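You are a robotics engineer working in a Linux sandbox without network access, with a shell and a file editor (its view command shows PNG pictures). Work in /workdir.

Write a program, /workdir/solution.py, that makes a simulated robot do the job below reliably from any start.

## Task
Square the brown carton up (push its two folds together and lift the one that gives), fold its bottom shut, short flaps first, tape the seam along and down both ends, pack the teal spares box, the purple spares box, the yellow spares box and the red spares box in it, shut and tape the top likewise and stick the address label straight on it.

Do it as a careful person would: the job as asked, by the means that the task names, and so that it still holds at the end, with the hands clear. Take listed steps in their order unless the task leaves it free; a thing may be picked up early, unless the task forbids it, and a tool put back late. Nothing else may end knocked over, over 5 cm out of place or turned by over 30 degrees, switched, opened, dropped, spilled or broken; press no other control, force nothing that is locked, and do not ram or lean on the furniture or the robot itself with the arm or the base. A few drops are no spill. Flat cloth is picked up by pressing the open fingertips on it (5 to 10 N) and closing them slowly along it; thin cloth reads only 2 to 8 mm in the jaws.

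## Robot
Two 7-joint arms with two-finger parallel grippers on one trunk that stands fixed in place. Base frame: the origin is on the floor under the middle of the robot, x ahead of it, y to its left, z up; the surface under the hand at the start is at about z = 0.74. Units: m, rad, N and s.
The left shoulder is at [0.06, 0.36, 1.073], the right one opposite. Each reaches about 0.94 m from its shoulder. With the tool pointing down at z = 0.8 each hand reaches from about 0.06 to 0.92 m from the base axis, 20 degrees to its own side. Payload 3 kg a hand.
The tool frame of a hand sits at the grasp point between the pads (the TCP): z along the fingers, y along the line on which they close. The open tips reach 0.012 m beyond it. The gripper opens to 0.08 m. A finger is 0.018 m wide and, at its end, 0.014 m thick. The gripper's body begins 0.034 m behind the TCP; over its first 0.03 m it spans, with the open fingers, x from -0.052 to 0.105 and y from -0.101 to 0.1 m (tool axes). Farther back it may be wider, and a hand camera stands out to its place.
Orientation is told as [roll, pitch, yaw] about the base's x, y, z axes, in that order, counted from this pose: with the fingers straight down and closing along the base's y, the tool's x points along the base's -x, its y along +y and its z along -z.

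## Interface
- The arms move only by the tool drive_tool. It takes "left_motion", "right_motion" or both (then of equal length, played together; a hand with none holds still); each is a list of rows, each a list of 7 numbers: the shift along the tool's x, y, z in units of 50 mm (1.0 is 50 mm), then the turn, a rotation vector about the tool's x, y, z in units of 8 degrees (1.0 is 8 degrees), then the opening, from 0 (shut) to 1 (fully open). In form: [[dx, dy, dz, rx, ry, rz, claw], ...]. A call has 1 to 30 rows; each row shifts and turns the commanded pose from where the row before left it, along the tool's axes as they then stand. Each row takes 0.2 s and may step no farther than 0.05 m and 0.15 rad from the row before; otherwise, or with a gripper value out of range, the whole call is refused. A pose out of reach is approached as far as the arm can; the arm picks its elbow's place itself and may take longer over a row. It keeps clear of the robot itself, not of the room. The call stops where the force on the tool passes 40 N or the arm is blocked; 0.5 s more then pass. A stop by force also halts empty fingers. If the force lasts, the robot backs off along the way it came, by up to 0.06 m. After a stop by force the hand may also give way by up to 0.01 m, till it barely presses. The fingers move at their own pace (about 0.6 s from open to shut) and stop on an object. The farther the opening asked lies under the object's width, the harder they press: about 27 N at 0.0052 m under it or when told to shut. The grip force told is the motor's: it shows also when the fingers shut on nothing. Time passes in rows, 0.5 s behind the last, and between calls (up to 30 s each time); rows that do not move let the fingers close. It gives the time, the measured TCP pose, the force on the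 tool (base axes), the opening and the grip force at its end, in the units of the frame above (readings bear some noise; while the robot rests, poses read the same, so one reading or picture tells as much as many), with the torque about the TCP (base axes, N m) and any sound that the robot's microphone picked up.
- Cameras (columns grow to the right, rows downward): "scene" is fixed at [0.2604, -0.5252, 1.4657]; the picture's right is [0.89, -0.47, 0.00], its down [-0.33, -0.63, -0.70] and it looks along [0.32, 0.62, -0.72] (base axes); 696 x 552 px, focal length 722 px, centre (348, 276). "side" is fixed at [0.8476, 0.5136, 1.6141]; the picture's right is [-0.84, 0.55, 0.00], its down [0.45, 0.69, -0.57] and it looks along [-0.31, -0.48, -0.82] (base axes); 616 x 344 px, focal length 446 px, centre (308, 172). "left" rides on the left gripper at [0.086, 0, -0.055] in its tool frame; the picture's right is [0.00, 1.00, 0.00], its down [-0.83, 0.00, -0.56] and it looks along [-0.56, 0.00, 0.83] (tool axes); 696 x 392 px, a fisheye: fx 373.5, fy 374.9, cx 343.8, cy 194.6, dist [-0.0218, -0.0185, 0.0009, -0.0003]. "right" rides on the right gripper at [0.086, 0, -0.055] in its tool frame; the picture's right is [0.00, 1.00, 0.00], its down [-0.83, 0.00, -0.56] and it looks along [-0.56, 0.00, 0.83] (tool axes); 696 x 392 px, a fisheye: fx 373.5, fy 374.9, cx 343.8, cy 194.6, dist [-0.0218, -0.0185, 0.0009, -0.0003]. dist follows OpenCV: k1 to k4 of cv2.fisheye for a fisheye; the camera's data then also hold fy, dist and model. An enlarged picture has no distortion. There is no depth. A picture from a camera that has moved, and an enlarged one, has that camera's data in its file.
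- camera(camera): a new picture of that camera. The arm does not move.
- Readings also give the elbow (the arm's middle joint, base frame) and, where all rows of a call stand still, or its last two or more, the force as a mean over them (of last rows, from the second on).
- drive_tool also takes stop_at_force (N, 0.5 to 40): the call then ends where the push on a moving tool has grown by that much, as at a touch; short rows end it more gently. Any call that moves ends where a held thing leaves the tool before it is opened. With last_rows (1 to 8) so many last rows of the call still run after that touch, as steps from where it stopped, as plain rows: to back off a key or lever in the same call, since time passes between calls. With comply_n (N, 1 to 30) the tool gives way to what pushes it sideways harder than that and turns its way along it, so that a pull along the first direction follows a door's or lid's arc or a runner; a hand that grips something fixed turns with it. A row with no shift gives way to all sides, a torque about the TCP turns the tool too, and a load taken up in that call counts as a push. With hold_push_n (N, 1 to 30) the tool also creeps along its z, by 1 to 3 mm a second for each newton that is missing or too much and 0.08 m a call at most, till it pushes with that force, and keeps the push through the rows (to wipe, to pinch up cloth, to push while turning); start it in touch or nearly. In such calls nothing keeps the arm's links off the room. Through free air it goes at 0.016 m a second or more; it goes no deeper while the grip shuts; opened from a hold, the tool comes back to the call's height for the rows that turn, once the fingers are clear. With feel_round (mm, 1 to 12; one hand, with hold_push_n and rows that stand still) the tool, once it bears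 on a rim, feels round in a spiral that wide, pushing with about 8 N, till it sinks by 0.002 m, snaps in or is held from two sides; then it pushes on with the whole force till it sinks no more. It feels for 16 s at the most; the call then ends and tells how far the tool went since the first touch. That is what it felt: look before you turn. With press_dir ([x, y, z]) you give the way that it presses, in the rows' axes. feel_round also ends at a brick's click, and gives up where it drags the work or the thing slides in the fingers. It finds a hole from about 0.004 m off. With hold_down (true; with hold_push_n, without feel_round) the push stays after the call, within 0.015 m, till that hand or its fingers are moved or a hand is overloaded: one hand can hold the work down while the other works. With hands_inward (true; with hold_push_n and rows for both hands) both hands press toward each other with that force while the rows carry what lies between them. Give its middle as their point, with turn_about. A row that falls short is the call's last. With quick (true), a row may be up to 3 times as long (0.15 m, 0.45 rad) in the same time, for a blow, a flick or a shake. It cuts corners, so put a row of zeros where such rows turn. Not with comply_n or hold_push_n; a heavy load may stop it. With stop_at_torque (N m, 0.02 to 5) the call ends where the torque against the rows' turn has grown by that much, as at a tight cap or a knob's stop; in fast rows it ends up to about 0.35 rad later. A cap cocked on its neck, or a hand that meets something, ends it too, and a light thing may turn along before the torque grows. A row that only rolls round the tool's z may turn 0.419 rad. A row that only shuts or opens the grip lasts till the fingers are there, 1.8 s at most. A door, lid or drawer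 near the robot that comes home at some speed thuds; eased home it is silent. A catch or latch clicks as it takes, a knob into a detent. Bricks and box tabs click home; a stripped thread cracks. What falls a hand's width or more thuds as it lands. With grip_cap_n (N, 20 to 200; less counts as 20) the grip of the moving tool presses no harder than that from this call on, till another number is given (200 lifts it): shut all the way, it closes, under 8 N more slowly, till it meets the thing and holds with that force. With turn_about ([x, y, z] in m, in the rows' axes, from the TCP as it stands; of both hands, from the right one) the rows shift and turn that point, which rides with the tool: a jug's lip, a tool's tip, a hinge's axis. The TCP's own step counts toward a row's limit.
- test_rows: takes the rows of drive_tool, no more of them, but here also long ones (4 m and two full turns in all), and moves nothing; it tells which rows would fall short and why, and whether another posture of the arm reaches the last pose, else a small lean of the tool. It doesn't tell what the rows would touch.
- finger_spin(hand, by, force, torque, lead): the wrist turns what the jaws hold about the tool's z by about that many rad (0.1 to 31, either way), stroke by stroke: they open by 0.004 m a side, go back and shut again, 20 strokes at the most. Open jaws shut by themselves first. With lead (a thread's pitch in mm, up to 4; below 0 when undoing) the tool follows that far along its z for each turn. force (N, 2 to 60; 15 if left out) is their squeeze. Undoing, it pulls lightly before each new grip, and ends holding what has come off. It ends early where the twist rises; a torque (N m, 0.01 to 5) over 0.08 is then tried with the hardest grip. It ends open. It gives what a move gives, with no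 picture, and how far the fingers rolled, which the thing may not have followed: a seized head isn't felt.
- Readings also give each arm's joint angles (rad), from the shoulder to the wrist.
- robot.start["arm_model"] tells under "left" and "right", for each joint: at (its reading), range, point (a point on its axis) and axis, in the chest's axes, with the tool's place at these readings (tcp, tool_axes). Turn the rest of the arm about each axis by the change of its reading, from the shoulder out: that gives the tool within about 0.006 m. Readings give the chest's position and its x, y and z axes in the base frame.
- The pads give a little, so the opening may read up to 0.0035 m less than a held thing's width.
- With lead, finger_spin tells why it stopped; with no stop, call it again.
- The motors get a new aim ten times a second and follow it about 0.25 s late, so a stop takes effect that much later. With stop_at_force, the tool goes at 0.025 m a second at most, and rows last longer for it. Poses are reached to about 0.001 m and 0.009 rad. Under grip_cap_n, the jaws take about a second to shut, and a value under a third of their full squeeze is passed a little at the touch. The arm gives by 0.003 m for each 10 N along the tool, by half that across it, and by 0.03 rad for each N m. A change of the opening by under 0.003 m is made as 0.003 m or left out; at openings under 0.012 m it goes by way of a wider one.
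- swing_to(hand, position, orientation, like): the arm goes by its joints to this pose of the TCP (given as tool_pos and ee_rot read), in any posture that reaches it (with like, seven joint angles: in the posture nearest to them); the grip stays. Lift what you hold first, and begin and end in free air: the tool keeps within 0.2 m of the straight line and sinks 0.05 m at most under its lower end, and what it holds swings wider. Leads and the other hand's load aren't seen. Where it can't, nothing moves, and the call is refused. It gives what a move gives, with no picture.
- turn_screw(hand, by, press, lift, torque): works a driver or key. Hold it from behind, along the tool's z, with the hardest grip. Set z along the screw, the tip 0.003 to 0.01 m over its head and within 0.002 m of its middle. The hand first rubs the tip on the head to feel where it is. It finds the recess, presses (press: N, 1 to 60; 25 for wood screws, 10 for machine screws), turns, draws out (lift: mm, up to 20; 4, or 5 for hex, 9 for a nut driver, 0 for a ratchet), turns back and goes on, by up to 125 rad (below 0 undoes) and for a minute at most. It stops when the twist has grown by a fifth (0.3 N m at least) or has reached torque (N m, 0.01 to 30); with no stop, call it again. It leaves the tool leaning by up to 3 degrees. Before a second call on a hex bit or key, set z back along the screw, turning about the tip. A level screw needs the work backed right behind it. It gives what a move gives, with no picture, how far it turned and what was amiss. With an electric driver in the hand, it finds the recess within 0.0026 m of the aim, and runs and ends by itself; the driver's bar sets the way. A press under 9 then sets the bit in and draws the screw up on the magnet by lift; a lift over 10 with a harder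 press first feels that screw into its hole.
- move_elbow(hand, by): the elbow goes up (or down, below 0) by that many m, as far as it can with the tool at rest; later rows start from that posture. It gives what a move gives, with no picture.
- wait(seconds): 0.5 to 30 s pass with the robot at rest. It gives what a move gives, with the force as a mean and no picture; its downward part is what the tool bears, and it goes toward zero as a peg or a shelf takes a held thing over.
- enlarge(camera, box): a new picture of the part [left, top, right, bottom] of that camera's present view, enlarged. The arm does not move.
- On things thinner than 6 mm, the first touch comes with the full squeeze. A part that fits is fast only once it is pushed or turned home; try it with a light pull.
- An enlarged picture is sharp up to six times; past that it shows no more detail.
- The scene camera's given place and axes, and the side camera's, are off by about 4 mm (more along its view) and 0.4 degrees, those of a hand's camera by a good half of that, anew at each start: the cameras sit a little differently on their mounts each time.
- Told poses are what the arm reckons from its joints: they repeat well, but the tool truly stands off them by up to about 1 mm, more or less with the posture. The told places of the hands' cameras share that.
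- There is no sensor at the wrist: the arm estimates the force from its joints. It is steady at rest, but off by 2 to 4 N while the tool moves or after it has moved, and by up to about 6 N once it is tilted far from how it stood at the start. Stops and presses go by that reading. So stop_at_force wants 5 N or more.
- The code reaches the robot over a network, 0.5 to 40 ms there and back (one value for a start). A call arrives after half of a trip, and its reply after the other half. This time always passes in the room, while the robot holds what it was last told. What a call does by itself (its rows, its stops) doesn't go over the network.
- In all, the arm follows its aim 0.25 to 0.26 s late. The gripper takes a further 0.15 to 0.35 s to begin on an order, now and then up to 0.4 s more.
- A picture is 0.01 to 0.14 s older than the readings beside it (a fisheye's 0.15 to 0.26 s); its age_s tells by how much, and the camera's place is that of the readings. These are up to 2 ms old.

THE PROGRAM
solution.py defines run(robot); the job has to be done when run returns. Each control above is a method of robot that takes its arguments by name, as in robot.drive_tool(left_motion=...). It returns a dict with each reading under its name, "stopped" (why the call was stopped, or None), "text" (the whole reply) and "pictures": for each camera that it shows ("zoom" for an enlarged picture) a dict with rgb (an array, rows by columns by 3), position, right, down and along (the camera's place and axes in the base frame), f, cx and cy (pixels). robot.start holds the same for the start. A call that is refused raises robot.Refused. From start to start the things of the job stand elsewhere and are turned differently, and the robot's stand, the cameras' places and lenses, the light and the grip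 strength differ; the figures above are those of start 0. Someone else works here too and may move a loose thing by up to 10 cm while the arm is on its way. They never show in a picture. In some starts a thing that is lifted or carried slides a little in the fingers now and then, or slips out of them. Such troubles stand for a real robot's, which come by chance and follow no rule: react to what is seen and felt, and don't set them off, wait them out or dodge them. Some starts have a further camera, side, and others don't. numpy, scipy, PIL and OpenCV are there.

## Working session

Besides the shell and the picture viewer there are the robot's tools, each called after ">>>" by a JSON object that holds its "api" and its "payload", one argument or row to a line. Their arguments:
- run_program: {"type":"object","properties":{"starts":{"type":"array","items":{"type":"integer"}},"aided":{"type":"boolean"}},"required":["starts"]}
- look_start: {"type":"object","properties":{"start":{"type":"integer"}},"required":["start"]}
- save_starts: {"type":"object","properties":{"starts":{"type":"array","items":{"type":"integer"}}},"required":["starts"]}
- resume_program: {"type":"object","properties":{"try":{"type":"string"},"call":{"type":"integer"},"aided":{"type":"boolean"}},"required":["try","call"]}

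Start 0 reads:
time: 0.0
left_tool_pos: [0.4149, 0.3737, 1.0771]
left_ee_rot: [0.0, 0.0, -0.002]
left_force: [0.0, 0.0, 0.0]
left_wrist_torque: [0.0, 0.0, 0.0]
left_grip_width: 0.08
left_gripper_force: 0.0
left_joint angles: [0.005, -0.611, -0.04, 2.637, -0.026, 1.115, -0.017]
left_elbow: [-0.0539, 0.3639, 1.3789]
right_tool_pos: [0.5559, -0.0102, 1.0318]
right_ee_rot: [0.0, 0.0, 0.0]
right_force: [0.0, 0.0, 0.0]
right_wrist_torque: [0.0, 0.0, 0.0]
right_grip_width: 0.08
right_gripper_force: 0.1
right_joint angles: [0.525, 0.211, 0.094, 1.899, -0.024, 1.033, 0.632]
right_elbow: [0.183, -0.2797, 1.365]
chest position: [-0.0001, 0.0001, 1.0731]
chest axes: [[1.0, 0.0004, 0.0], [-0.0004, 1.0, 0.0], [0.0, 0.0, 1.0]]
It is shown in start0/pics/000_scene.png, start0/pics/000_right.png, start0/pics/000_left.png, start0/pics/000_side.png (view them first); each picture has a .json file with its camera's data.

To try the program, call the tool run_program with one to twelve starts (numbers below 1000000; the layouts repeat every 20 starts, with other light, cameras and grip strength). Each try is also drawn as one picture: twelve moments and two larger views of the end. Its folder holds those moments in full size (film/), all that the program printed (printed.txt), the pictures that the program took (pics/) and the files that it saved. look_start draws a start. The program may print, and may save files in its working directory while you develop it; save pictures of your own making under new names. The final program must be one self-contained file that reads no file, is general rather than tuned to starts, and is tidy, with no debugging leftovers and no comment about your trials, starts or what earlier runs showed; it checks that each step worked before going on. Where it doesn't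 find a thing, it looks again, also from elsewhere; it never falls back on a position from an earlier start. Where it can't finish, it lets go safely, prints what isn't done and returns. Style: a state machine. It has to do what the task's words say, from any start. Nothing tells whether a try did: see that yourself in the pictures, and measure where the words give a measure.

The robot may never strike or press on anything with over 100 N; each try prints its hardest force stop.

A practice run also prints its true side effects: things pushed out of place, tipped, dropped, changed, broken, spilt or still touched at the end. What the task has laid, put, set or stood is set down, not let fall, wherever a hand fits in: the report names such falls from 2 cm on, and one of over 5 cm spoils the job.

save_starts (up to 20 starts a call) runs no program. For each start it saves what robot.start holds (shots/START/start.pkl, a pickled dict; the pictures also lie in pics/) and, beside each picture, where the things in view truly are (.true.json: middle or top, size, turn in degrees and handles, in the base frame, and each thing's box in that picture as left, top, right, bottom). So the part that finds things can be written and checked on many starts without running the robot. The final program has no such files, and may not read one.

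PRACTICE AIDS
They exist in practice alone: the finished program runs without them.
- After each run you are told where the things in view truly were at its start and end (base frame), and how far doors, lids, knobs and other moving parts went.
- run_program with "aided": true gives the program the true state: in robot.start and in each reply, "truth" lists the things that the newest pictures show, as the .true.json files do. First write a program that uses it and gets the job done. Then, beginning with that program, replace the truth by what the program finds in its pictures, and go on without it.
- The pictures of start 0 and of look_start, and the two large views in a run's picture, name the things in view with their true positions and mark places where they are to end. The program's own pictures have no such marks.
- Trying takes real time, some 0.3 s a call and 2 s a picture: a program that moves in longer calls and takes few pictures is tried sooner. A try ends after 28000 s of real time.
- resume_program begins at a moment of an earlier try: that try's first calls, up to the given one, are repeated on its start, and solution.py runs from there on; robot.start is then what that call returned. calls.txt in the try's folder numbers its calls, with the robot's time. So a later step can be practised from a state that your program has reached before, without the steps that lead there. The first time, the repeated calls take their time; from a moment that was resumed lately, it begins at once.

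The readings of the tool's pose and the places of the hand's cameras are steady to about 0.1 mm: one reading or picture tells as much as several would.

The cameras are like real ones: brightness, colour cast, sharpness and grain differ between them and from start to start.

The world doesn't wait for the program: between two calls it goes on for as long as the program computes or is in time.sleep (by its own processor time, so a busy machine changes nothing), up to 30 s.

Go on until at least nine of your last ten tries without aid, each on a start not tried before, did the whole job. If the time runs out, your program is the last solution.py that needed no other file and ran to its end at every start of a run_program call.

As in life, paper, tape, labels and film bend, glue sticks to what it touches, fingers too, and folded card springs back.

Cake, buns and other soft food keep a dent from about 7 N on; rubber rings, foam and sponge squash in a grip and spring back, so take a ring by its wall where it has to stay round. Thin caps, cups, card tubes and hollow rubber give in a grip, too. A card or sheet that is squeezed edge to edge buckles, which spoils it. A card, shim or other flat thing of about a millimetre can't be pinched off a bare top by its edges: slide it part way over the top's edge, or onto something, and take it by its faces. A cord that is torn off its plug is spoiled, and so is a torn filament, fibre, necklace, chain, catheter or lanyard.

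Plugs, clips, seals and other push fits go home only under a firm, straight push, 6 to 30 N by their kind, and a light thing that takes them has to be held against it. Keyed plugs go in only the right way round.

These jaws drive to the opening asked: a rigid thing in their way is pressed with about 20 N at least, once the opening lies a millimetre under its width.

```bash
cd /workdir && ls -laR . | head -100 && nproc && free -g && python3 -c "import sys; print(sys.version)"
```

```text
.:
total 16
drwxr-xr-x  4 agent agent 4096 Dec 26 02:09 .
drwxr-xr-x 22 root  root  4096 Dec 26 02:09 ..
drwxr-xr-x  2 agent agent 4096 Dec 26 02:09 pics
drwxr-xr-x  3 agent agent 4096 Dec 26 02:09 start0

./pics:
total 8
drwxr-xr-x 2 agent agent 4096 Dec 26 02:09 .
drwxr-xr-x 4 agent agent 4096 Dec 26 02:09 ..

./start0:
total 12
drwxr-xr-x 3 agent agent 4096 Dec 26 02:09 .
drwxr-xr-x 4 agent agent 4096 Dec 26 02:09 ..
drwxr-xr-x 2 agent agent 4096 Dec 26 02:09 pics

./start0/pics:
total 1644
drwxr-xr-x 2 agent agent   4096 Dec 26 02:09 .
drwxr-xr-x 3 agent agent   4096 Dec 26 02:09 ..
-rw-r--r-- 1 agent agent    273 Jan  1  1970 000_left.json
-rw-r--r-- 1 agent agent 326573 Jan  1  1970 000_left.png
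-rw-r--r-- 1 agent agent    268 Jan  1  1970 000_right.json
-rw-r--r-- 1 agent agent 323661 Jan  1  1970 000_right.png
-rw-r--r-- 1 agent agent    198 Jan  1  1970 000_scene.json
-rw-r--r-- 1 agent agent 656858 Jan  1  1970 000_scene.png
-rw-r--r-- 1 agent agent    198 Jan  1  1970 000_side.json
-rw-r--r-- 1 agent agent 340816 Jan  1  1970 000_side.png
2
               total        used        free      shared  buff/cache   available
Mem:               3           0           3           0           0           3
Swap:              0           0           0
3.13.15 (main, Aug  5 2026, 12:25:43) [GCC 15.3.0]
```

View /workdir/start0/pics/000_scene.png

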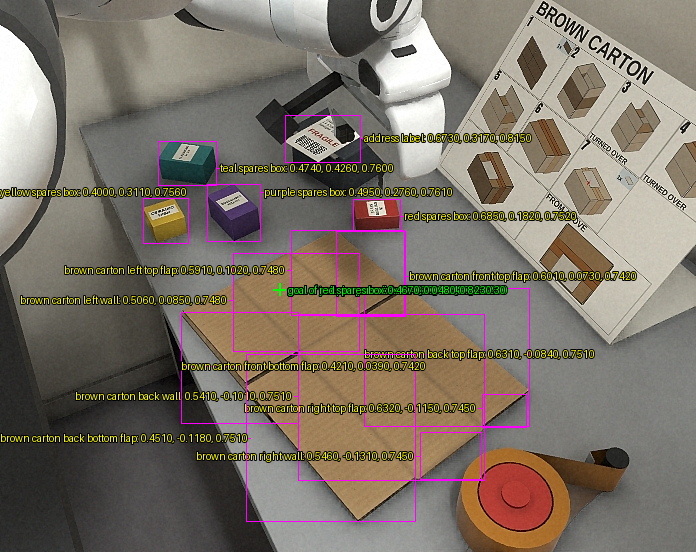

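View /workdir/start0/pics/000_right.png

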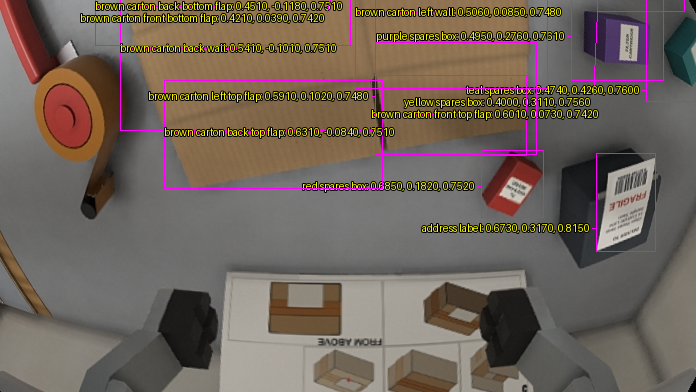

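View /workdir/start0/pics/000_left.png

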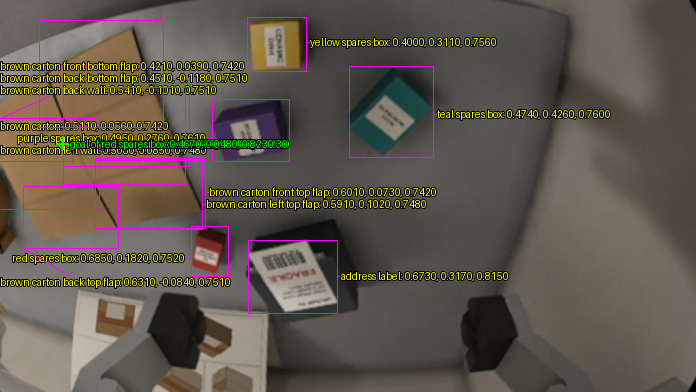

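View /workdir/start0/pics/000_side.png

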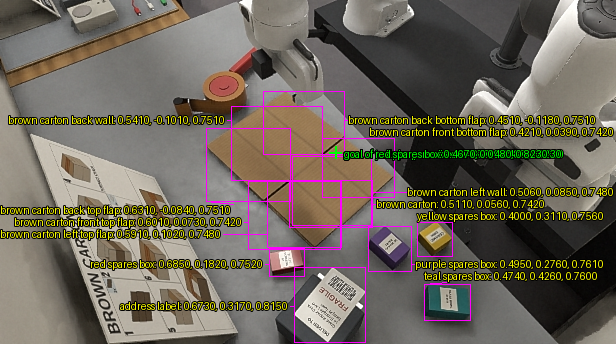

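>>> {"api": "save_starts", "payload": {
  "starts": [0,1,2,3,4,5,6,7,8,9,10,11,12,13,14,15,16,17,18,19]
}}

```text
shots/0: start.pkl, pics/000_scene.true.json, pics/000_right.true.json, pics/000_left.true.json, pics/000_side.true.json
shots/1: start.pkl, pics/000_scene.true.json, pics/000_right.true.json, pics/000_left.true.json, pics/000_side.true.json
shots/2: start.pkl, pics/000_scene.true.json, pics/000_right.true.json, pics/000_left.true.json, pics/000_side.true.json
shots/3: start.pkl, pics/000_scene.true.json, pics/000_right.true.json, pics/000_left.true.json, pics/000_side.true.json
shots/4: start.pkl, pics/000_scene.true.json, pics/000_right.true.json, pics/000_left.true.json, pics/000_side.true.json
shots/5: start.pkl, pics/000_scene.true.json, pics/000_right.true.json, pics/000_left.true.json, pics/000_side.true.json
shots/6: start.pkl, pics/000_scene.true.json, pics/000_right.true.json, pics/000_left.true.json, pics/000_side.true.json
shots/7: start.pkl, pics/000_scene.true.json, pics/000_right.true.json, pics/000_left.true.json, pics/000_side.true.json
shots/8: start.pkl, pics/000_scene.true.json, pics/000_right.true.json, pics/000_left.true.json, pics/000_side.true.json
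shots/9: start.pkl, pics/000_scene.true.json, pics/000_right.true.json, pics/000_left.true.json, pics/000_side.true.json
shots/10: start.pkl, pics/000_scene.true.json, pics/000_right.true.json, pics/000_left.true.json, pics/000_side.true.json
shots/11: start.pkl, pics/000_scene.true.json, pics/000_right.true.json, pics/000_left.true.json, pics/000_side.true.json
shots/12: start.pkl, pics/000_scene.true.json, pics/000_right.true.json, pics/000_left.true.json, pics/000_side.true.json
shots/13: start.pkl, pics/000_scene.true.json, pics/000_right.true.json, pics/000_left.true.json, pics/000_side.true.json
shots/14: start.pkl, pics/000_scene.true.json, pics/000_right.true.json, pics/000_left.true.json, pics/000_side.true.json
shots/15: start.pkl, pics/000_scene.true.json, pics/000_right.true.json, pics/000_left.true.json, pics/000_side.true.json
shots/16: start.pkl, pics/000_scene.true.json, pics/000_right.true.json, pics/000_left.true.json, pics/000_side.true.json
shots/17: start.pkl, pics/000_scene.true.json, pics/000_right.true.json, pics/000_left.true.json, pics/000_side.true.json
shots/18: start.pkl, pics/000_scene.true.json, pics/000_right.true.json, pics/000_left.true.json, pics/000_side.true.json
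shots/19: start.pkl, pics/000_scene.true.json, pics/000_right.true.json, pics/000_left.true.json, pics/000_side.true.json
```

```bash
cd /workdir && cat start0/pics/*.json; pip list 2>/dev/null
```

```text
{"position": [0.3295, 0.3741, 1.1322], "right": [0.0004, 1.0, 0.0012], "down": [0.8266, -0.0011, 0.5628], "along": [0.5628, 0.0008, -0.8266], "f": 373.5, "cx": 343.8, "cy": 194.6, "fy": 374.9, "dist": [-0.0218, -0.0185, 0.0009, -0.0003], "model": "fisheye", "age_s": 0.157}{"position": [0.4699, -0.0096, 1.087], "right": [-0.0003, 1.0, 0.0003], "down": [0.826, 0.0, 0.5636], "along": [0.5636, 0.0004, -0.826], "f": 373.5, "cx": 343.8, "cy": 194.6, "fy": 374.9, "dist": [-0.0218, -0.0185, 0.0009, -0.0003], "model": "fisheye", "age_s": 0.196}{"position": [0.2604, -0.5252, 1.4657], "right": [0.8851, -0.4653, 0.0], "down": [-0.3331, -0.6337, -0.6982], "along": [0.3249, 0.618, -0.7159], "f": 722.1, "cx": 348.0, "cy": 276.0, "age_s": 0.031}{"position": [0.8476, 0.5136, 1.6141], "right": [-0.8357, 0.5492, 0.0], "down": [0.4518, 0.6874, -0.5686], "along": [-0.3123, -0.4751, -0.8226], "f": 446.4, "cx": 308.0, "cy": 172.0, "age_s": 0.049}
```

```bash
cd /workdir && cat shots/0/pics/000_scene.true.json; echo; python3 -c "
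import pickle
s=pickle.load(open('shots/0/start.pkl','rb'))
for k,v in s.items():
    if k=='pictures':
        for c,p in v.items(): print(c,{a:(b if a!='rgb' else b.shape) for a,b in p.items()})
    else: print(k,repr(v))
"; python3 -c "import cv2,scipy,numpy;print(cv2.__version__,scipy.__version__,numpy.__version__)"; python3 -c "import matplotlib" ; python3 -c "import mujoco"; which gcc g++
```

```text
{"time_s": 0.0, "things": [{"name": "brown carton", "centre": [0.511, 0.056, 0.742], "size": [0.22, 0.101, 0.004], "yaw": -79.0, "tilt": 0, "foot_top_z": [0.74, 0.743]}, {"name": "teal spares box", "centre": [0.474, 0.426, 0.76], "size": [0.05, 0.075, 0.04], "yaw": 50.0, "tilt": 0, "foot_top_z": [0.74, 0.78], "box": [158, 141, 216, 185]}, {"name": "brown carton inside", "top": [0.467, 0.048, 0.823], "size": [0.208, 0.148], "yaw": -79.0}, {"name": "purple spares box", "centre": [0.495, 0.276, 0.761], "size": [0.046, 0.07, 0.042], "yaw": -171.0, "tilt": 0, "foot_top_z": [0.74, 0.782], "box": [207, 184, 260, 241]}, {"name": "yellow spares box", "centre": [0.4, 0.311, 0.756], "size": [0.048, 0.048, 0.032], "yaw": 1.0, "tilt": 0, "foot_top_z": [0.74, 0.772], "box": [143, 198, 188, 243]}, {"name": "red spares box", "centre": [0.685, 0.182, 0.752], "size": [0.04, 0.065, 0.025], "yaw": 68.0, "tilt": 0, "foot_top_z": [0.74, 0.765], "box": [353, 199, 400, 231]}, {"name": "address label", "centre": [0.673, 0.317, 0.815], "size": [0.076, 0.114, 0.0], "yaw": -72.0, "tilt": 0, "foot_top_z": [0.814, 0.816], "box": [285, 115, 360, 162]}, {"name": "brown carton back wall", "centre": [0.541, -0.101, 0.751], "moves": "turns", "axis": [-0.98, -0.19, 0.0], "pivot": [0.561, -0.209, 0.749], "now": 178.0, "shut_open": [90.0, 0.0], "box": [298, 314, 484, 480]}, {"name": "brown carton back top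 flap", "centre": [0.631, -0.084, 0.751], "handles": [[0.662, -0.078, 0.751]], "moves": "turns", "axis": [-0.19, 0.98, 0.0], "pivot": [0.591, -0.092, 0.751], "now": 0.0, "shut_open": [90.0, 0.0], "box": [364, 288, 529, 426]}, {"name": "brown carton left wall", "centre": [0.506, 0.085, 0.748], "moves": "turns", "axis": [-0.98, -0.19, 0.0], "pivot": [0.52, 0.007, 0.749], "now": 2.0, "shut_open": [90.0, 0.0], "box": [233, 253, 359, 351]}, {"name": "brown carton front top flap", "centre": [0.601, 0.073, 0.742], "handles": [[0.633, 0.079, 0.742]], "moves": "turns", "axis": [0.19, -0.98, 0.0], "pivot": [0.561, 0.065, 0.742], "now": 0.0, "shut_open": [90.0, 0.0], "box": [336, 231, 405, 316]}, {"name": "brown carton left top flap", "centre": [0.591, 0.102, 0.748], "handles": [[0.623, 0.108, 0.748]], "moves": "turns", "axis": [-0.19, 0.98, -0.03], "pivot": [0.551, 0.094, 0.748], "now": 0.0, "shut_open": [90.0, 0.0], "box": [291, 230, 404, 315]}, {"name": "brown carton right wall", "centre": [0.546, -0.131, 0.745], "moves": "turns", "axis": [-0.98, -0.19, 0.0], "pivot": [0.532, -0.052, 0.743], "now": 2.0, "shut_open": [90.0, 0.0], "box": [420, 432, 481, 479]}, {"name": "brown carton right top flap", "centre": [0.632, -0.115, 0.745], "handles": [[0.664, -0.109, 0.745]], "moves": "turns", "axis": [0.19, -0.98, 0.03], "pivot": [0.592, -0.122, 0.745], "now": -0.0, "shut_open": [90.0, 0.0], "box": [482, 394, 526, 427]}, {"name": "brown carton back bottom flap", "centre": [0.451, -0.118, 0.751], "handles": [[0.426, -0.159, 0.751]], "moves": "turns", "axis": [0.19, -0.98, 0.0], "pivot": [0.491, -0.111, 0.751], "now": 0.0, "shut_open": [90.0, 0.0], "box": [246, 354, 415, 521]}, {"name": "brown carton front bottom flap", "centre": [0.421, 0.039, 0.742], "handles": [[0.383, 0.068, 0.742]],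 "moves": "turns", "axis": [-0.19, 0.98, 0.0], "pivot": [0.461, 0.046, 0.742], "now": 0.0, "shut_open": [90.0, 0.0], "box": [181, 312, 298, 423]}]}
stopped None
text 'time: 0.0\nleft_tool_pos: [0.4149, 0.3737, 1.0771]\nleft_ee_rot: [0.0, 0.0, -0.002]\nleft_force: [0.0, 0.0, 0.0]\nleft_wrist_torque: [0.0, 0.0, 0.0]\nleft_grip_width: 0.08\nleft_gripper_force: 0.0\nleft_joint angles: [0.005, -0.611, -0.04, 2.637, -0.026, 1.115, -0.017]\nleft_elbow: [-0.0539, 0.3639, 1.3789]\nright_tool_pos: [0.5559, -0.0102, 1.0318]\nright_ee_rot: [0.0, 0.0, 0.0]\nright_force: [0.0, 0.0, 0.0]\nright_wrist_torque: [0.0, 0.0, 0.0]\nright_grip_width: 0.08\nright_gripper_force: 0.1\nright_joint angles: [0.525, 0.211, 0.094, 1.899, -0.024, 1.033, 0.632]\nright_elbow: [0.183, -0.2797, 1.365]\nchest position: [-0.0001, 0.0001, 1.0731]\nchest axes: [[1.0, 0.0004, 0.0], [-0.0004, 1.0, 0.0], [0.0, 0.0, 1.0]]'
time 0.0
left_tool_pos [0.4149, 0.3737, 1.0771]
left_ee_rot [0.0, 0.0, -0.002]
left_force [0.0, 0.0, 0.0]
left_wrist_torque [0.0, 0.0, 0.0]
left_grip_width 0.08
left_gripper_force 0.0
left_joint angles [0.005, -0.611, -0.04, 2.637, -0.026, 1.115, -0.017]
left_elbow [-0.0539, 0.3639, 1.3789]
right_tool_pos [0.5559, -0.0102, 1.0318]
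right_ee_rot [0.0, 0.0, 0.0]
right_force [0.0, 0.0, 0.0]
right_wrist_torque [0.0, 0.0, 0.0]
right_grip_width 0.08
right_gripper_force 0.1
right_joint angles [0.525, 0.211, 0.094, 1.899, -0.024, 1.033, 0.632]
right_elbow [0.183, -0.2797, 1.365]
chest position [-0.0001, 0.0001, 1.0731]
chest axes [[1.0, 0.0004, 0.0], [-0.0004, 1.0, 0.0], [0.0, 0.0, 1.0]]
scene {'position': array([ 0.2604, -0.5252,  1.4657]), 'right': array([ 0.8851, -0.4653,  0.    ]), 'down': array([-0.3331, -0.6337, -0.6982]), 'along': array([ 0.3249,  0.618 , -0.7159]), 'f': 722.1, 'cx': 348.0, 'cy': 276.0, 'age_s': 0.031, 'rgb': (552, 696, 3)}
right {'position': array([ 0.4699, -0.0096,  1.087 ]), 'right': array([-3.e-04,  1.e+00,  3.e-04]), 'down': array([0.826 , 0.    , 0.5636]), 'along': array([ 5.636e-01,  4.000e-04, -8.260e-01]), 'f': 373.5, 'cx': 343.8, 'cy': 194.6, 'fy': 374.9, 'dist': array([-0.0218, -0.0185,  0.0009, -0.0003]), 'model': 'fisheye', 'age_s': 0.196, 'rgb': (392, 696, 3)}
left {'position': array([0.3295, 0.3741, 1.1322]), 'right': array([4.0e-04, 1.0e+00, 1.2e-03]), 'down': array([ 0.8266, -0.0011,  0.5628]), 'along': array([ 5.628e-01,  8.000e-04, -8.266e-01]), 'f': 373.5, 'cx': 343.8, 'cy': 194.6, 'fy': 374.9, 'dist': array([-0.0218, -0.0185,  0.0009, -0.0003]), 'model': 'fisheye', 'age_s': 0.157, 'rgb': (392, 696, 3)}
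side {'position': array([0.8476, 0.5136, 1.6141]), 'right': array([-0.8357,  0.5492,  0.    ]), 'down': array([ 0.4518,  0.6874, -0.5686]), 'along': array([-0.3123, -0.4751, -0.8226]), 'f': 446.4, 'cx': 308.0, 'cy': 172.0, 'age_s': 0.049, 'rgb': (344, 616, 3)}
arm_model {'left': {'at': [0.00559, -0.61121, -0.04014, 2.63754, -0.02583, 1.11561, -0.01798], 'range': [[-2.86234, 2.86234], [-1.72788, 1.72788], [-2.86234, 2.86234], [0.10472, 3.03687], [-2.86234, 2.86234], [-0.57596, 3.12414], [-3.64774, 2.07694]], 'point': [[0.06, 0.36, 0.0], [0.06, 0.36, 0.0], [-0.1213, 0.361, 0.2588], [-0.0538, 0.364, 0.3061], [0.3272, 0.3722, 0.2111], [0.3272, 0.3722, 0.2111], [0.4151, 0.3736, 0.1041]], 'axis': [[0.0, 0.0, -1.0], [0.0056, 1.0, 0.0], [0.5739, -0.0032, -0.819], [-0.0273, 0.9994, -0.023], [-0.8978, -0.0144, 0.4401], [-0.016, 0.9999, 0.0001], [0.0006, -0.0001, 1.0]], 'slides': [False, False, False, False, False, False, False], 'tcp': [0.4151, 0.3736, 0.0041], 'tool_axes': [[-1.0, 0.002, 0.0006], [0.002, 1.0, 0.0001], [-0.0006, 0.0001, -1.0]]}, 'right': {'at': [0.52622, 0.21171, 0.0939, 1.89822, -0.02374, 1.03289, 0.63129], 'range': [[-2.86234, 2.86234], [-1.72788, 1.72788], [-2.86234, 2.86234], [0.10472, 3.03687], [-2.86234, 2.86234], [-0.57596, 3.12414], [-3.64774, 2.07694]], 'point': [[0.06, -0.36, 0.0], [0.06, -0.36, 0.0], [0.1174, -0.3267, 0.3089], [0.183, -0.2796, 0.2917], [0.4847, -0.0621, 0.1657], [0.4847, -0.0621, 0.1657], [0.5558, -0.0103, 0.0587]], 'axis': [[0.0, 0.0, 1.0], [-0.5022, 0.8647, 0.0], [0.1816, 0.1055, 0.9777], [-0.5793, 0.8149, 0.0197], [0.694, 0.5057, -0.5125], [-0.5893, 0.8079, -0.0007], [0.0003, -0.0006, -1.0]], 'slides': [False, False, False, False, False, False, False], 'tcp': [0.5559, -0.0103, -0.0413], 'tool_axes': [[-1.0, 0.0011, -0.0003], [0.0011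, 1.0, -0.0006], [0.0003, -0.0006, -1.0]]}}
4.12.0 1.16.1 2.3.5Traceback (most recent call last):
  File "<string>", line 1, in <module>
    import matplotlib
ModuleNotFoundError: No module named 'matplotlib'
which: no gcc in (/usr/local/sbin:/usr/local/bin:/usr/sbin:/usr/bin:/sbin:/bin)
which: no g++ in (/usr/local/sbin:/usr/local/bin:/usr/sbin:/usr/bin:/sbin:/bin)
```

```bash
mkdir -p /workdir/dev /workdir/v && cd /workdir && cat > dev/montage.py <<'EOF'
import sys, pickle, numpy as np, cv2
def montage(ims, cols, scale=1.0, labels=None):
    ims=[cv2.resize(i,None,fx=scale,fy=scale,interpolation=cv2.INTER_AREA if scale<1 else cv2.INTER_CUBIC) for i in ims]
    h=max(i.shape[0] for i in ims); w=max(i.shape[1] for i in ims)
    rows=(len(ims)+cols-1)//cols
    out=np.zeros((rows*h,cols*w,3),np.uint8)
    for k,i in enumerate(ims):
        r,c=divmod(k,cols)
        out[r*h:r*h+i.shape[0],c*w:c*w+i.shape[1]]=i
        if labels: cv2.putText(out,str(labels[k]),(c*w+4,r*h+16),cv2.FONT_HERSHEY_SIMPLEX,0.5,(0,255,255),1,cv2.LINE_AA)
    return out
if __name__=='__main__':
    out=sys.argv[1]; cols=int(sys.argv[2]); sc=float(sys.argv[3])
    fs=sys.argv[4:]
    cv2.imwrite(out,montage([cv2.imread(f) for f in fs],cols,sc,[f.split('/')[-1][:-4] for f in fs]))
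EOF
python3 - <<'EOF'
import sys; sys.path.insert(0,'/workdir/dev')
from montage import *
ims=[pickle.load(open(f'/workdir/shots/{i}/start.pkl','rb'))['pictures']['scene']['rgb'][...,::-1].copy() for i in range(20)]
cv2.imwrite('/workdir/v/m.png',montage(ims,5,0.5,list(range(20))))
import json
for i in range(20):
    s=pickle.load(open(f'/workdir/shots/{i}/start.pkl','rb'))
    T={}
    for c in s['pictures']:
        for t in json.load(open(f'/workdir/shots/{i}/pics/000_{c}.true.json'))['things']: T[t['name']]=t
    print(i,list(s['pictures']),np.round(s['pictures']['scene']['position'],2),s['left_tool_pos'],s['right_tool_pos'],s['chest position'])
    for n in T:
        t=T[n]
        if 'size' in t: print('    ',n,t.get('centre',t.get('top')),t['size'],t['yaw'])
EOF
```

```text
0 ['scene', 'right', 'left', 'side'] [ 0.26 -0.53  1.47] [0.4149, 0.3737, 1.0771] [0.5559, -0.0102, 1.0318] [-0.0001, 0.0001, 1.0731]
     brown carton [0.511, 0.056, 0.742] [0.22, 0.101, 0.004] -79.0
     teal spares box [0.474, 0.426, 0.76] [0.05, 0.075, 0.04] 50.0
     brown carton inside [0.467, 0.048, 0.823] [0.208, 0.148] -79.0
     purple spares box [0.495, 0.276, 0.761] [0.046, 0.07, 0.042] -171.0
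     yellow spares box [0.4, 0.311, 0.756] [0.048, 0.048, 0.032] 1.0
     red spares box [0.685, 0.182, 0.752] [0.04, 0.065, 0.025] 68.0
     address label [0.673, 0.317, 0.815] [0.076, 0.114, 0.0] -72.0
1 ['scene', 'right', 'left', 'side'] [ 0.51 -0.68  1.41] [0.4976, 0.3669, 1.0652] [0.4795, -0.0758, 1.0114] [0.0, -0.0001, 1.0729]
     brown carton [0.577, -0.007, 0.742] [0.22, 0.101, 0.004] -83.0
     teal spares box [0.458, 0.153, 0.76] [0.05, 0.075, 0.04] -83.0
     brown carton inside [0.533, -0.012, 0.823] [0.208, 0.148] -83.0
     purple spares box [0.585, 0.186, 0.761] [0.046, 0.07, 0.042] 115.0
     yellow spares box [0.684, 0.206, 0.756] [0.048, 0.048, 0.032] 177.0
     red spares box [0.471, 0.288, 0.752] [0.04, 0.065, 0.025] -43.0
     address label [0.766, 0.226, 0.815] [0.076, 0.114, 0.0] -88.0
2 ['scene', 'right', 'left', 'side'] [ 0.47 -0.68  1.48] [0.5685, 0.3333, 1.0798] [0.6506, -0.2235, 1.034] [0.0001, 0.0001, 1.0728]
     brown carton [0.623, -0.043, 0.742] [0.22, 0.101, 0.004] -70.0
     teal spares box [0.466, 0.112, 0.76] [0.05, 0.075, 0.04] -63.0
     brown carton inside [0.581, -0.059, 0.823] [0.208, 0.148] -70.0
     purple spares box [0.603, 0.148, 0.761] [0.046, 0.07, 0.042] -128.0
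     yellow spares box [0.533, 0.342, 0.756] [0.048, 0.048, 0.032] -135.0
     red spares box [0.463, 0.212, 0.752] [0.04, 0.065, 0.025] -95.0
     address label [0.721, 0.169, 0.815] [0.076, 0.114, 0.0] -73.0
     red tape gun [0.662, -0.431, 0.769] [0.307, 0.125, 0.058] 6.0
3 ['scene', 'right', 'left', 'side'] [ 0.14 -1.    2.19] [0.458, 0.2723, 1.0363] [0.492, -0.1649, 1.0836] [0.0, -0.0001, 1.0731]
     brown carton [0.573, -0.035, 0.742] [0.22, 0.101, 0.004] -90.0
     teal spares box [0.443, 0.155, 0.76] [0.05, 0.075, 0.04] 22.0
     brown carton inside [0.528, -0.035, 0.823] [0.208, 0.148] -90.0
     purple spares box [0.586, 0.351, 0.761] [0.046, 0.07, 0.042] 36.0
     yellow spares box [0.432, 0.286, 0.756] [0.048, 0.048, 0.032] 140.0
     red spares box [0.776, 0.099, 0.752] [0.04, 0.065, 0.025] 77.0
     address label [0.73, 0.215, 0.815] [0.076, 0.114, 0.0] -90.0
4 ['scene', 'right', 'left', 'side'] [ 0.37 -0.71  1.43] [0.4732, 0.3688, 1.0029] [0.6184, -0.1385, 0.9794] [-0.0001, 0.0001, 1.0729]
     brown carton [0.526, 0.041, 0.742] [0.22, 0.101, 0.004] -102.0
     teal spares box [0.444, 0.299, 0.76] [0.05, 0.075, 0.04] -165.0
     brown carton inside [0.482, 0.051, 0.823] [0.208, 0.148] -102.0
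     purple spares box [0.394, 0.177, 0.761] [0.046, 0.07, 0.042] 153.0
     yellow spares box [0.61, 0.413, 0.756] [0.048, 0.048, 0.032] 3.0
     red spares box [0.551, 0.23, 0.752] [0.04, 0.065, 0.025] -14.0
     address label [0.702, 0.186, 0.815] [0.076, 0.114, 0.0] -72.0
5 ['scene', 'right', 'left', 'side'] [ 0.23 -0.66  1.45] [0.559, 0.3661, 0.9936] [0.5481, -0.0346, 1.0051] [-0.0001, -0.0, 1.073]
     brown carton [0.524, 0.04, 0.742] [0.22, 0.101, 0.004] -69.0
     teal spares box [0.629, 0.349, 0.76] [0.05, 0.075, 0.04] -138.0
     brown carton inside [0.483, 0.024, 0.823] [0.208, 0.148] -69.0
     purple spares box [0.593, 0.245, 0.761] [0.046, 0.07, 0.042] 67.0
     yellow spares box [0.462, 0.233, 0.756] [0.048, 0.048, 0.032] -22.0
     red spares box [0.491, 0.346, 0.752] [0.04, 0.065, 0.025] -132.0
     address label [0.703, 0.205, 0.815] [0.076, 0.114, 0.0] -102.0
6 ['scene', 'right', 'left', 'side'] [ 0.35 -0.9   1.79] [0.56, 0.3224, 1.0415] [0.593, -0.1719, 0.9756] [0.0, -0.0, 1.073]
     brown carton [0.48, -0.072, 0.742] [0.22, 0.101, 0.004] -82.0
     teal spares box [0.64, 0.364, 0.76] [0.05, 0.075, 0.04] -93.0
     brown carton inside [0.436, -0.078, 0.823] [0.208, 0.148] -82.0
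     purple spares box [0.578, 0.242, 0.761] [0.046, 0.07, 0.042] -102.0
     yellow spares box [0.463, 0.169, 0.756] [0.048, 0.048, 0.032] 165.0
     red spares box [0.465, 0.268, 0.752] [0.04, 0.065, 0.025] 159.0
     address label [0.759, 0.119, 0.815] [0.076, 0.114, 0.0] -130.0
7 ['scene', 'right', 'left', 'side'] [ 0.23 -0.8   1.76] [0.4327, 0.3626, 1.0482] [0.4832, -0.0432, 1.0351] [-0.0, 0.0002, 1.0733]
     brown carton [0.482, 0.039, 0.742] [0.22, 0.101, 0.004] -82.0
     teal spares box [0.419, 0.385, 0.76] [0.05, 0.075, 0.04] 49.0
     brown carton inside [0.438, 0.033, 0.823] [0.208, 0.148] -82.0
     purple spares box [0.472, 0.277, 0.761] [0.046, 0.07, 0.042] 3.0
     yellow spares box [0.522, 0.43, 0.756] [0.048, 0.048, 0.032] 39.0
     red spares box [0.585, 0.274, 0.752] [0.04, 0.065, 0.025] -96.0
     address label [0.713, 0.142, 0.815] [0.076, 0.114, 0.0] -81.0
8 ['scene', 'right', 'left', 'side'] [ 0.25 -0.4   1.51] [0.4289, 0.4755, 1.0068] [0.4077, 0.0469, 1.0777] [-0.0001, 0.0001, 1.0728]
     brown carton [0.616, 0.159, 0.742] [0.22, 0.101, 0.004] -99.0
     teal spares box [0.579, 0.383, 0.76] [0.05, 0.075, 0.04] -154.0
     brown carton inside [0.572, 0.166, 0.823] [0.208, 0.148] -99.0
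     purple spares box [0.432, 0.288, 0.761] [0.046, 0.07, 0.042] 72.0
     yellow spares box [0.478, 0.367, 0.756] [0.048, 0.048, 0.032] 162.0
     red spares box [0.516, 0.542, 0.752] [0.04, 0.065, 0.025] -123.0
     address label [0.698, 0.419, 0.815] [0.076, 0.114, 0.0] -102.0
     label feeder [0.724, 0.414, 0.777] [0.12, 0.118, 0.075] -102.0
9 ['scene', 'right', 'left', 'side'] [ 0.25 -0.74  1.42] [0.5765, 0.3324, 1.0274] [0.4931, -0.1552, 1.0158] [-0.0001, 0.0, 1.073]
     brown carton [0.483, -0.061, 0.742] [0.22, 0.101, 0.004] -90.0
     teal spares box [0.356, 0.342, 0.76] [0.05, 0.075, 0.04] -24.0
     brown carton inside [0.439, -0.061, 0.823] [0.208, 0.148] -90.0
     purple spares box [0.37, 0.115, 0.761] [0.046, 0.07, 0.042] -103.0
     yellow spares box [0.443, 0.244, 0.756] [0.048, 0.048, 0.032] 66.0
     red spares box [0.545, 0.331, 0.752] [0.04, 0.065, 0.025] 161.0
     address label [0.556, 0.165, 0.815] [0.076, 0.114, 0.0] -78.0
     label feeder [0.582, 0.171, 0.777] [0.12, 0.118, 0.075] -78.0
10 ['scene', 'right', 'left', 'side'] [ 0.42 -0.63  1.51] [0.5172, 0.3433, 1.049] [0.532, -0.1055, 1.0119] [-0.0002, 0.0001, 1.073]
     brown carton [0.564, -0.034, 0.742] [0.22, 0.101, 0.004] -108.0
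     teal spares box [0.46, 0.34, 0.76] [0.05, 0.075, 0.04] -155.0
     brown carton inside [0.522, -0.02, 0.823] [0.208, 0.148] -108.0
     purple spares box [0.535, 0.157, 0.761] [0.046, 0.07, 0.042] -70.0
     yellow spares box [0.52, 0.247, 0.756] [0.048, 0.048, 0.032] 74.0
     red spares box [0.627, 0.211, 0.752] [0.04, 0.065, 0.025] 35.0
     address label [0.762, 0.144, 0.815] [0.076, 0.114, 0.0] -92.0
11 ['scene', 'right', 'left', 'side'] [ 0.13 -0.61  1.34] [0.5631, 0.4087, 1.0338] [0.4829, -0.0499, 0.983] [0.0, 0.0, 1.0731]
     brown carton [0.564, 0.011, 0.742] [0.22, 0.101, 0.004] -89.0
     teal spares box [0.421, 0.177, 0.76] [0.05, 0.075, 0.04] 23.0
     brown carton inside [0.519, 0.01, 0.823] [0.208, 0.148] -89.0
     purple spares box [0.588, 0.235, 0.761] [0.046, 0.07, 0.042] -69.0
     yellow spares box [0.425, 0.283, 0.756] [0.048, 0.048, 0.032] -21.0
     red spares box [0.471, 0.38, 0.752] [0.04, 0.065, 0.025] 71.0
     address label [0.708, 0.23, 0.815] [0.076, 0.114, 0.0] -71.0
12 ['scene', 'right', 'left', 'side'] [ 0.17 -0.6   1.52] [0.4205, 0.304, 1.0309] [0.5263, -0.1026, 1.076] [0.0, -0.0, 1.0728]
     brown carton [0.523, -0.035, 0.742] [0.22, 0.101, 0.004] -90.0
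     teal spares box [0.401, 0.171, 0.76] [0.05, 0.075, 0.04] 20.0
     brown carton inside [0.478, -0.035, 0.823] [0.208, 0.148] -90.0
     purple spares box [0.551, 0.214, 0.761] [0.046, 0.07, 0.042] 110.0
     yellow spares box [0.401, 0.345, 0.756] [0.048, 0.048, 0.032] -150.0
     red spares box [0.631, 0.319, 0.752] [0.04, 0.065, 0.025] 86.0
     address label [0.68, 0.215, 0.815] [0.076, 0.114, 0.0] -90.0
13 ['scene', 'right', 'left', 'side'] [ 0.42 -0.71  1.45] [0.5004, 0.3561, 1.0515] [0.6185, -0.1262, 1.0102] [0.0, -0.0, 1.073]
     brown carton [0.599, 0.002, 0.742] [0.22, 0.101, 0.004] -101.0
     teal spares box [0.412, 0.175, 0.76] [0.05, 0.075, 0.04] 93.0
     brown carton inside [0.555, 0.01, 0.823] [0.208, 0.148] -101.0
     purple spares box [0.44, 0.251, 0.761] [0.046, 0.07, 0.042] -81.0
     yellow spares box [0.5, 0.331, 0.756] [0.048, 0.048, 0.032] -92.0
     red spares box [0.58, 0.325, 0.752] [0.04, 0.065, 0.025] -149.0
     address label [0.68, 0.215, 0.815] [0.076, 0.114, 0.0] -90.0
14 ['scene', 'right', 'left', 'side'] [ 0.27 -0.71  1.44] [0.4709, 0.327, 1.0047] [0.5406, -0.1402, 1.0273] [-0.0, 0.0, 1.073]
     brown carton [0.584, -0.072, 0.742] [0.22, 0.101, 0.004] -94.0
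     teal spares box [0.647, 0.22, 0.76] [0.05, 0.075, 0.04] 70.0
     brown carton inside [0.539, -0.069, 0.823] [0.208, 0.148] -94.0
     purple spares box [0.491, 0.34, 0.761] [0.046, 0.07, 0.042] 167.0
     yellow spares box [0.599, 0.09, 0.756] [0.048, 0.048, 0.032] -180.0
     red spares box [0.522, 0.228, 0.752] [0.04, 0.065, 0.025] -98.0
     address label [0.779, 0.226, 0.815] [0.076, 0.114, 0.0] -120.0
15 ['scene', 'right', 'left', 'side'] [ 0.32 -0.85  1.83] [0.544, 0.314, 1.0717] [0.6389, -0.2371, 1.0808] [-0.0001, -0.0001, 1.073]
     brown carton [0.628, -0.054, 0.742] [0.22, 0.101, 0.004] -79.0
     teal spares box [0.542, 0.125, 0.76] [0.05, 0.075, 0.04] -9.0
     brown carton inside [0.584, -0.063, 0.823] [0.208, 0.148] -79.0
     purple spares box [0.576, 0.247, 0.761] [0.046, 0.07, 0.042] -177.0
     yellow spares box [0.466, 0.272, 0.756] [0.048, 0.048, 0.032] 155.0
     red spares box [0.587, 0.341, 0.752] [0.04, 0.065, 0.025] 156.0
     address label [0.669, 0.212, 0.815] [0.076, 0.114, 0.0] -83.0
     red tape gun [0.617, -0.388, 0.769] [0.307, 0.125, 0.058] -2.0
     label feeder [0.695, 0.215, 0.777] [0.12, 0.118, 0.075] -83.0
16 ['scene', 'right', 'left', 'side'] [ 0.11 -0.54  1.35] [0.4556, 0.2996, 1.0489] [0.4828, -0.048, 0.9959] [0.0, -0.0001, 1.0729]
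     brown carton [0.532, 0.017, 0.742] [0.22, 0.101, 0.004] -105.0
     teal spares box [0.409, 0.221, 0.76] [0.05, 0.075, 0.04] 33.0
     brown carton inside [0.489, 0.028, 0.823] [0.208, 0.148] -105.0
     purple spares box [0.704, 0.185, 0.761] [0.046, 0.07, 0.042] 112.0
     yellow spares box [0.517, 0.383, 0.756] [0.048, 0.048, 0.032] -110.0
     red spares box [0.543, 0.266, 0.752] [0.04, 0.065, 0.025] 31.0
     address label [0.635, 0.328, 0.815] [0.076, 0.114, 0.0] -94.0
17 ['scene', 'right', 'left', 'side'] [0.9  0.4  1.61] [0.4583, 0.3706, 1.0769] [0.6641, -0.1609, 1.0369] [0.0, 0.0002, 1.073]
     brown carton [0.506, -0.001, 0.742] [0.22, 0.101, 0.004] -75.0
     teal spares box [0.488, 0.217, 0.76] [0.05, 0.075, 0.04] -95.0
     brown carton inside [0.463, -0.012, 0.823] [0.208, 0.148] -75.0
     purple spares box [0.624, 0.308, 0.761] [0.046, 0.07, 0.042] 30.0
     yellow spares box [0.491, 0.318, 0.756] [0.048, 0.048, 0.032] 179.0
     red spares box [0.711, 0.107, 0.752] [0.04, 0.065, 0.025] -155.0
     address label [0.749, 0.239, 0.815] [0.076, 0.114, 0.0] -83.0
     carton leaflet [0.915, -0.066, 0.873] [0.42, 0.193, 0.265] -95.0
     red tape gun [0.709, -0.461, 0.769] [0.307, 0.125, 0.058] 3.0
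18 ['scene', 'right', 'left', 'side'] [ 0.79 -0.72  1.42] [0.5504, 0.2634, 1.0193] [0.499, -0.242, 0.9885] [0.0, -0.0001, 1.073]
     brown carton [0.637, -0.088, 0.742] [0.22, 0.101, 0.004] -89.0
     teal spares box [0.471, 0.065, 0.76] [0.05, 0.075, 0.04] 126.0
     brown carton inside [0.592, -0.089, 0.823] [0.208, 0.148] -89.0
     purple spares box [0.481, 0.22, 0.761] [0.046, 0.07, 0.042] -166.0
     yellow spares box [0.599, 0.223, 0.756] [0.048, 0.048, 0.032] -24.0
     red spares box [0.633, 0.122, 0.752] [0.04, 0.065, 0.025] -127.0
     address label [0.739, 0.206, 0.815] [0.076, 0.114, 0.0] -74.0
     label feeder [0.764, 0.213, 0.777] [0.12, 0.118, 0.075] -74.0
19 ['scene', 'right', 'left', 'side'] [ 0.97 -0.41  1.62] [0.4706, 0.2836, 1.0003] [0.6081, -0.2017, 1.0109] [0.0, -0.0001, 1.0731]
     brown carton [0.573, -0.035, 0.742] [0.22, 0.101, 0.004] -90.0
     teal spares box [0.604, 0.352, 0.76] [0.05, 0.075, 0.04] 169.0
     brown carton inside [0.528, -0.035, 0.823] [0.208, 0.148] -90.0
     purple spares box [0.569, 0.201, 0.761] [0.046, 0.07, 0.042] 141.0
     yellow spares box [0.436, 0.169, 0.756] [0.048, 0.048, 0.032] 78.0
     red spares box [0.763, 0.076, 0.752] [0.04, 0.065, 0.025] 166.0
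     address label [0.73, 0.215, 0.815] [0.076, 0.114, 0.0] -90.0
     red tape gun [0.604, -0.441, 0.769] [0.307, 0.125, 0.058] 10.0
```

View /workdir/v/m.png

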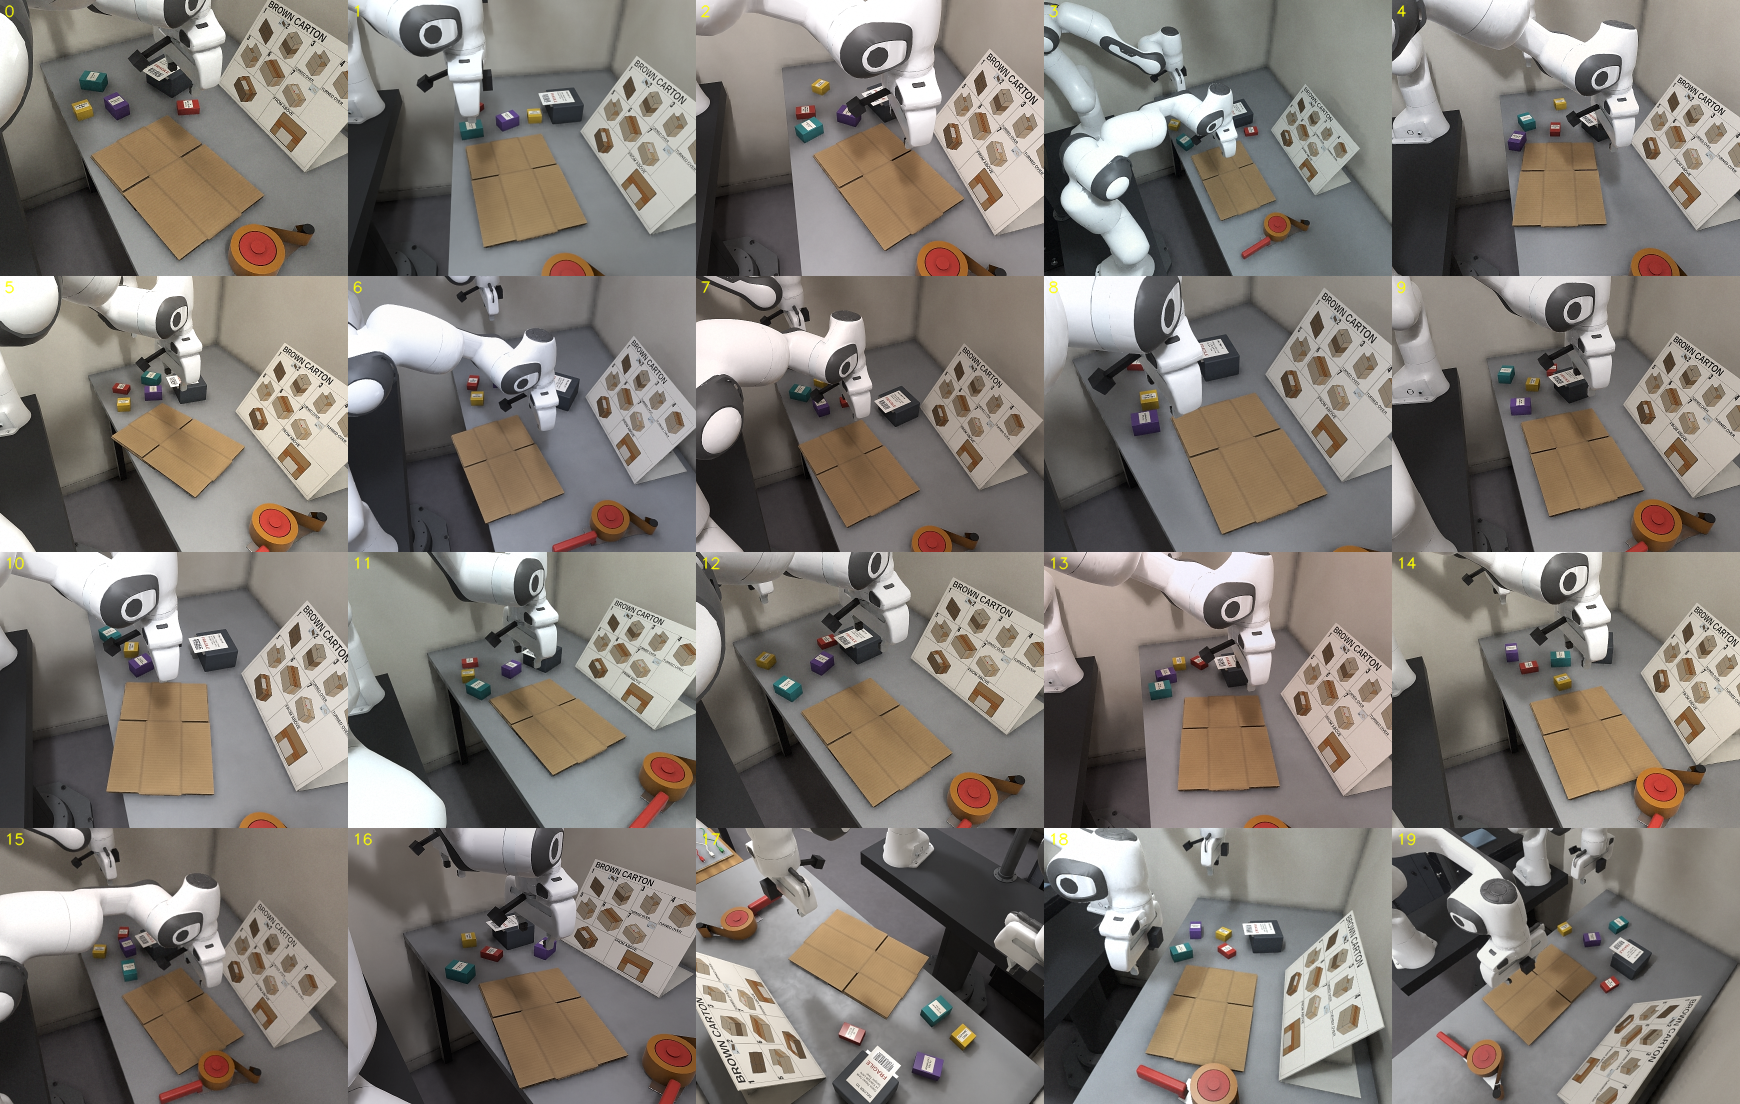

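```bash
cd /workdir && cat > dev/lib0.py <<'EOF'
import numpy as np, cv2, json, pickle
from scipy.spatial.transform import Rotation as Rot
R0 = np.diag([-1.0, 1.0, -1.0])
def rpy2R(e): return Rot.from_euler('xyz', e).as_matrix() @ R0
def R2rpy(R): return Rot.from_matrix(R @ R0).as_euler('xyz')
def Rz(a): return Rot.from_euler('z', a).as_matrix()
def Ry(a): return Rot.from_euler('y', a).as_matrix()
def Rx(a): return Rot.from_euler('x', a).as_matrix()
D = np.pi/180
class Bot:
    def __init__(s, robot):
        s.r = robot; s.last = robot.start
        s.grip = {h: min(1.0, s.last[h+'_grip_width']/0.08) for h in ('left','right')}
    def pose(s, h): return np.array(s.last[h+'_tool_pos']), rpy2R(s.last[h+'_ee_rot'])
    def rows(s, h, wps, step=0.045, ang=0.14):
        p, R = s.pose(h); out=[]
        for (q, Q, g) in wps:
            q = p if q is None else np.array(q, float); Q = R if Q is None else Q
            if g is not None: s.grip[h]=g
            rv = Rot.from_matrix(R.T@Q).as_rotvec()
            n = max(1, int(np.ceil(np.linalg.norm(q-p)/step)), int(np.ceil(np.linalg.norm(rv)/ang)))
            d = (q-p)/n; dR = Rot.from_rotvec(rv/n).as_matrix()
            for i in range(n):
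                out.append([*(R.T@d/0.05), *(rv/n/(8*D)), s.grip[h]]); R = R@dR
            p = q; R = Q
        return [[float(x) for x in r] for r in out]
    def go(s, h, p=None, R=None, g=None, step=0.045, ang=0.14, **kw):
        rows = s.rows(h, [(p,R,g)], step, ang)
        for i in range(0,len(rows),30):
            s.last = s.r.drive_tool(**{h+'_motion': rows[i:i+30]}, **kw)
            if s.last['stopped']: print('STOP', s.last['stopped']); break
        return s.last
EOF
cat dev/lib0.py > solution.py; cat >> solution.py <<'EOF'
def run(robot):
    b = Bot(robot)
    import os
    print(os.getcwd(), os.listdir('.'), os.path.exists('/workdir/dev/lib0.py'))
    print([m for m in dir(robot) if not m.startswith('_')])
    r = b.go('right', [0.62,-0.40,0.98], rpy2R([0,0,0]))
    print(r['text']); print(r.keys(), list(r['pictures']))
    print(json.dumps(r.get('truth')))
    robot.camera(camera='right')
    robot.enlarge(camera='scene', box=[430,0,696,350])
    robot.camera(camera='side')
    r = b.go('right', [0.62,-0.10,1.05], rpy2R([0,-25*D,0]))
    r = robot.camera(camera='right')
    r = b.go('left', [0.66,0.32,0.96], rpy2R([0,0,0]))
    r = robot.camera(camera='left')
    print(r['text'])
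EOF
```

```text
(no output)
```

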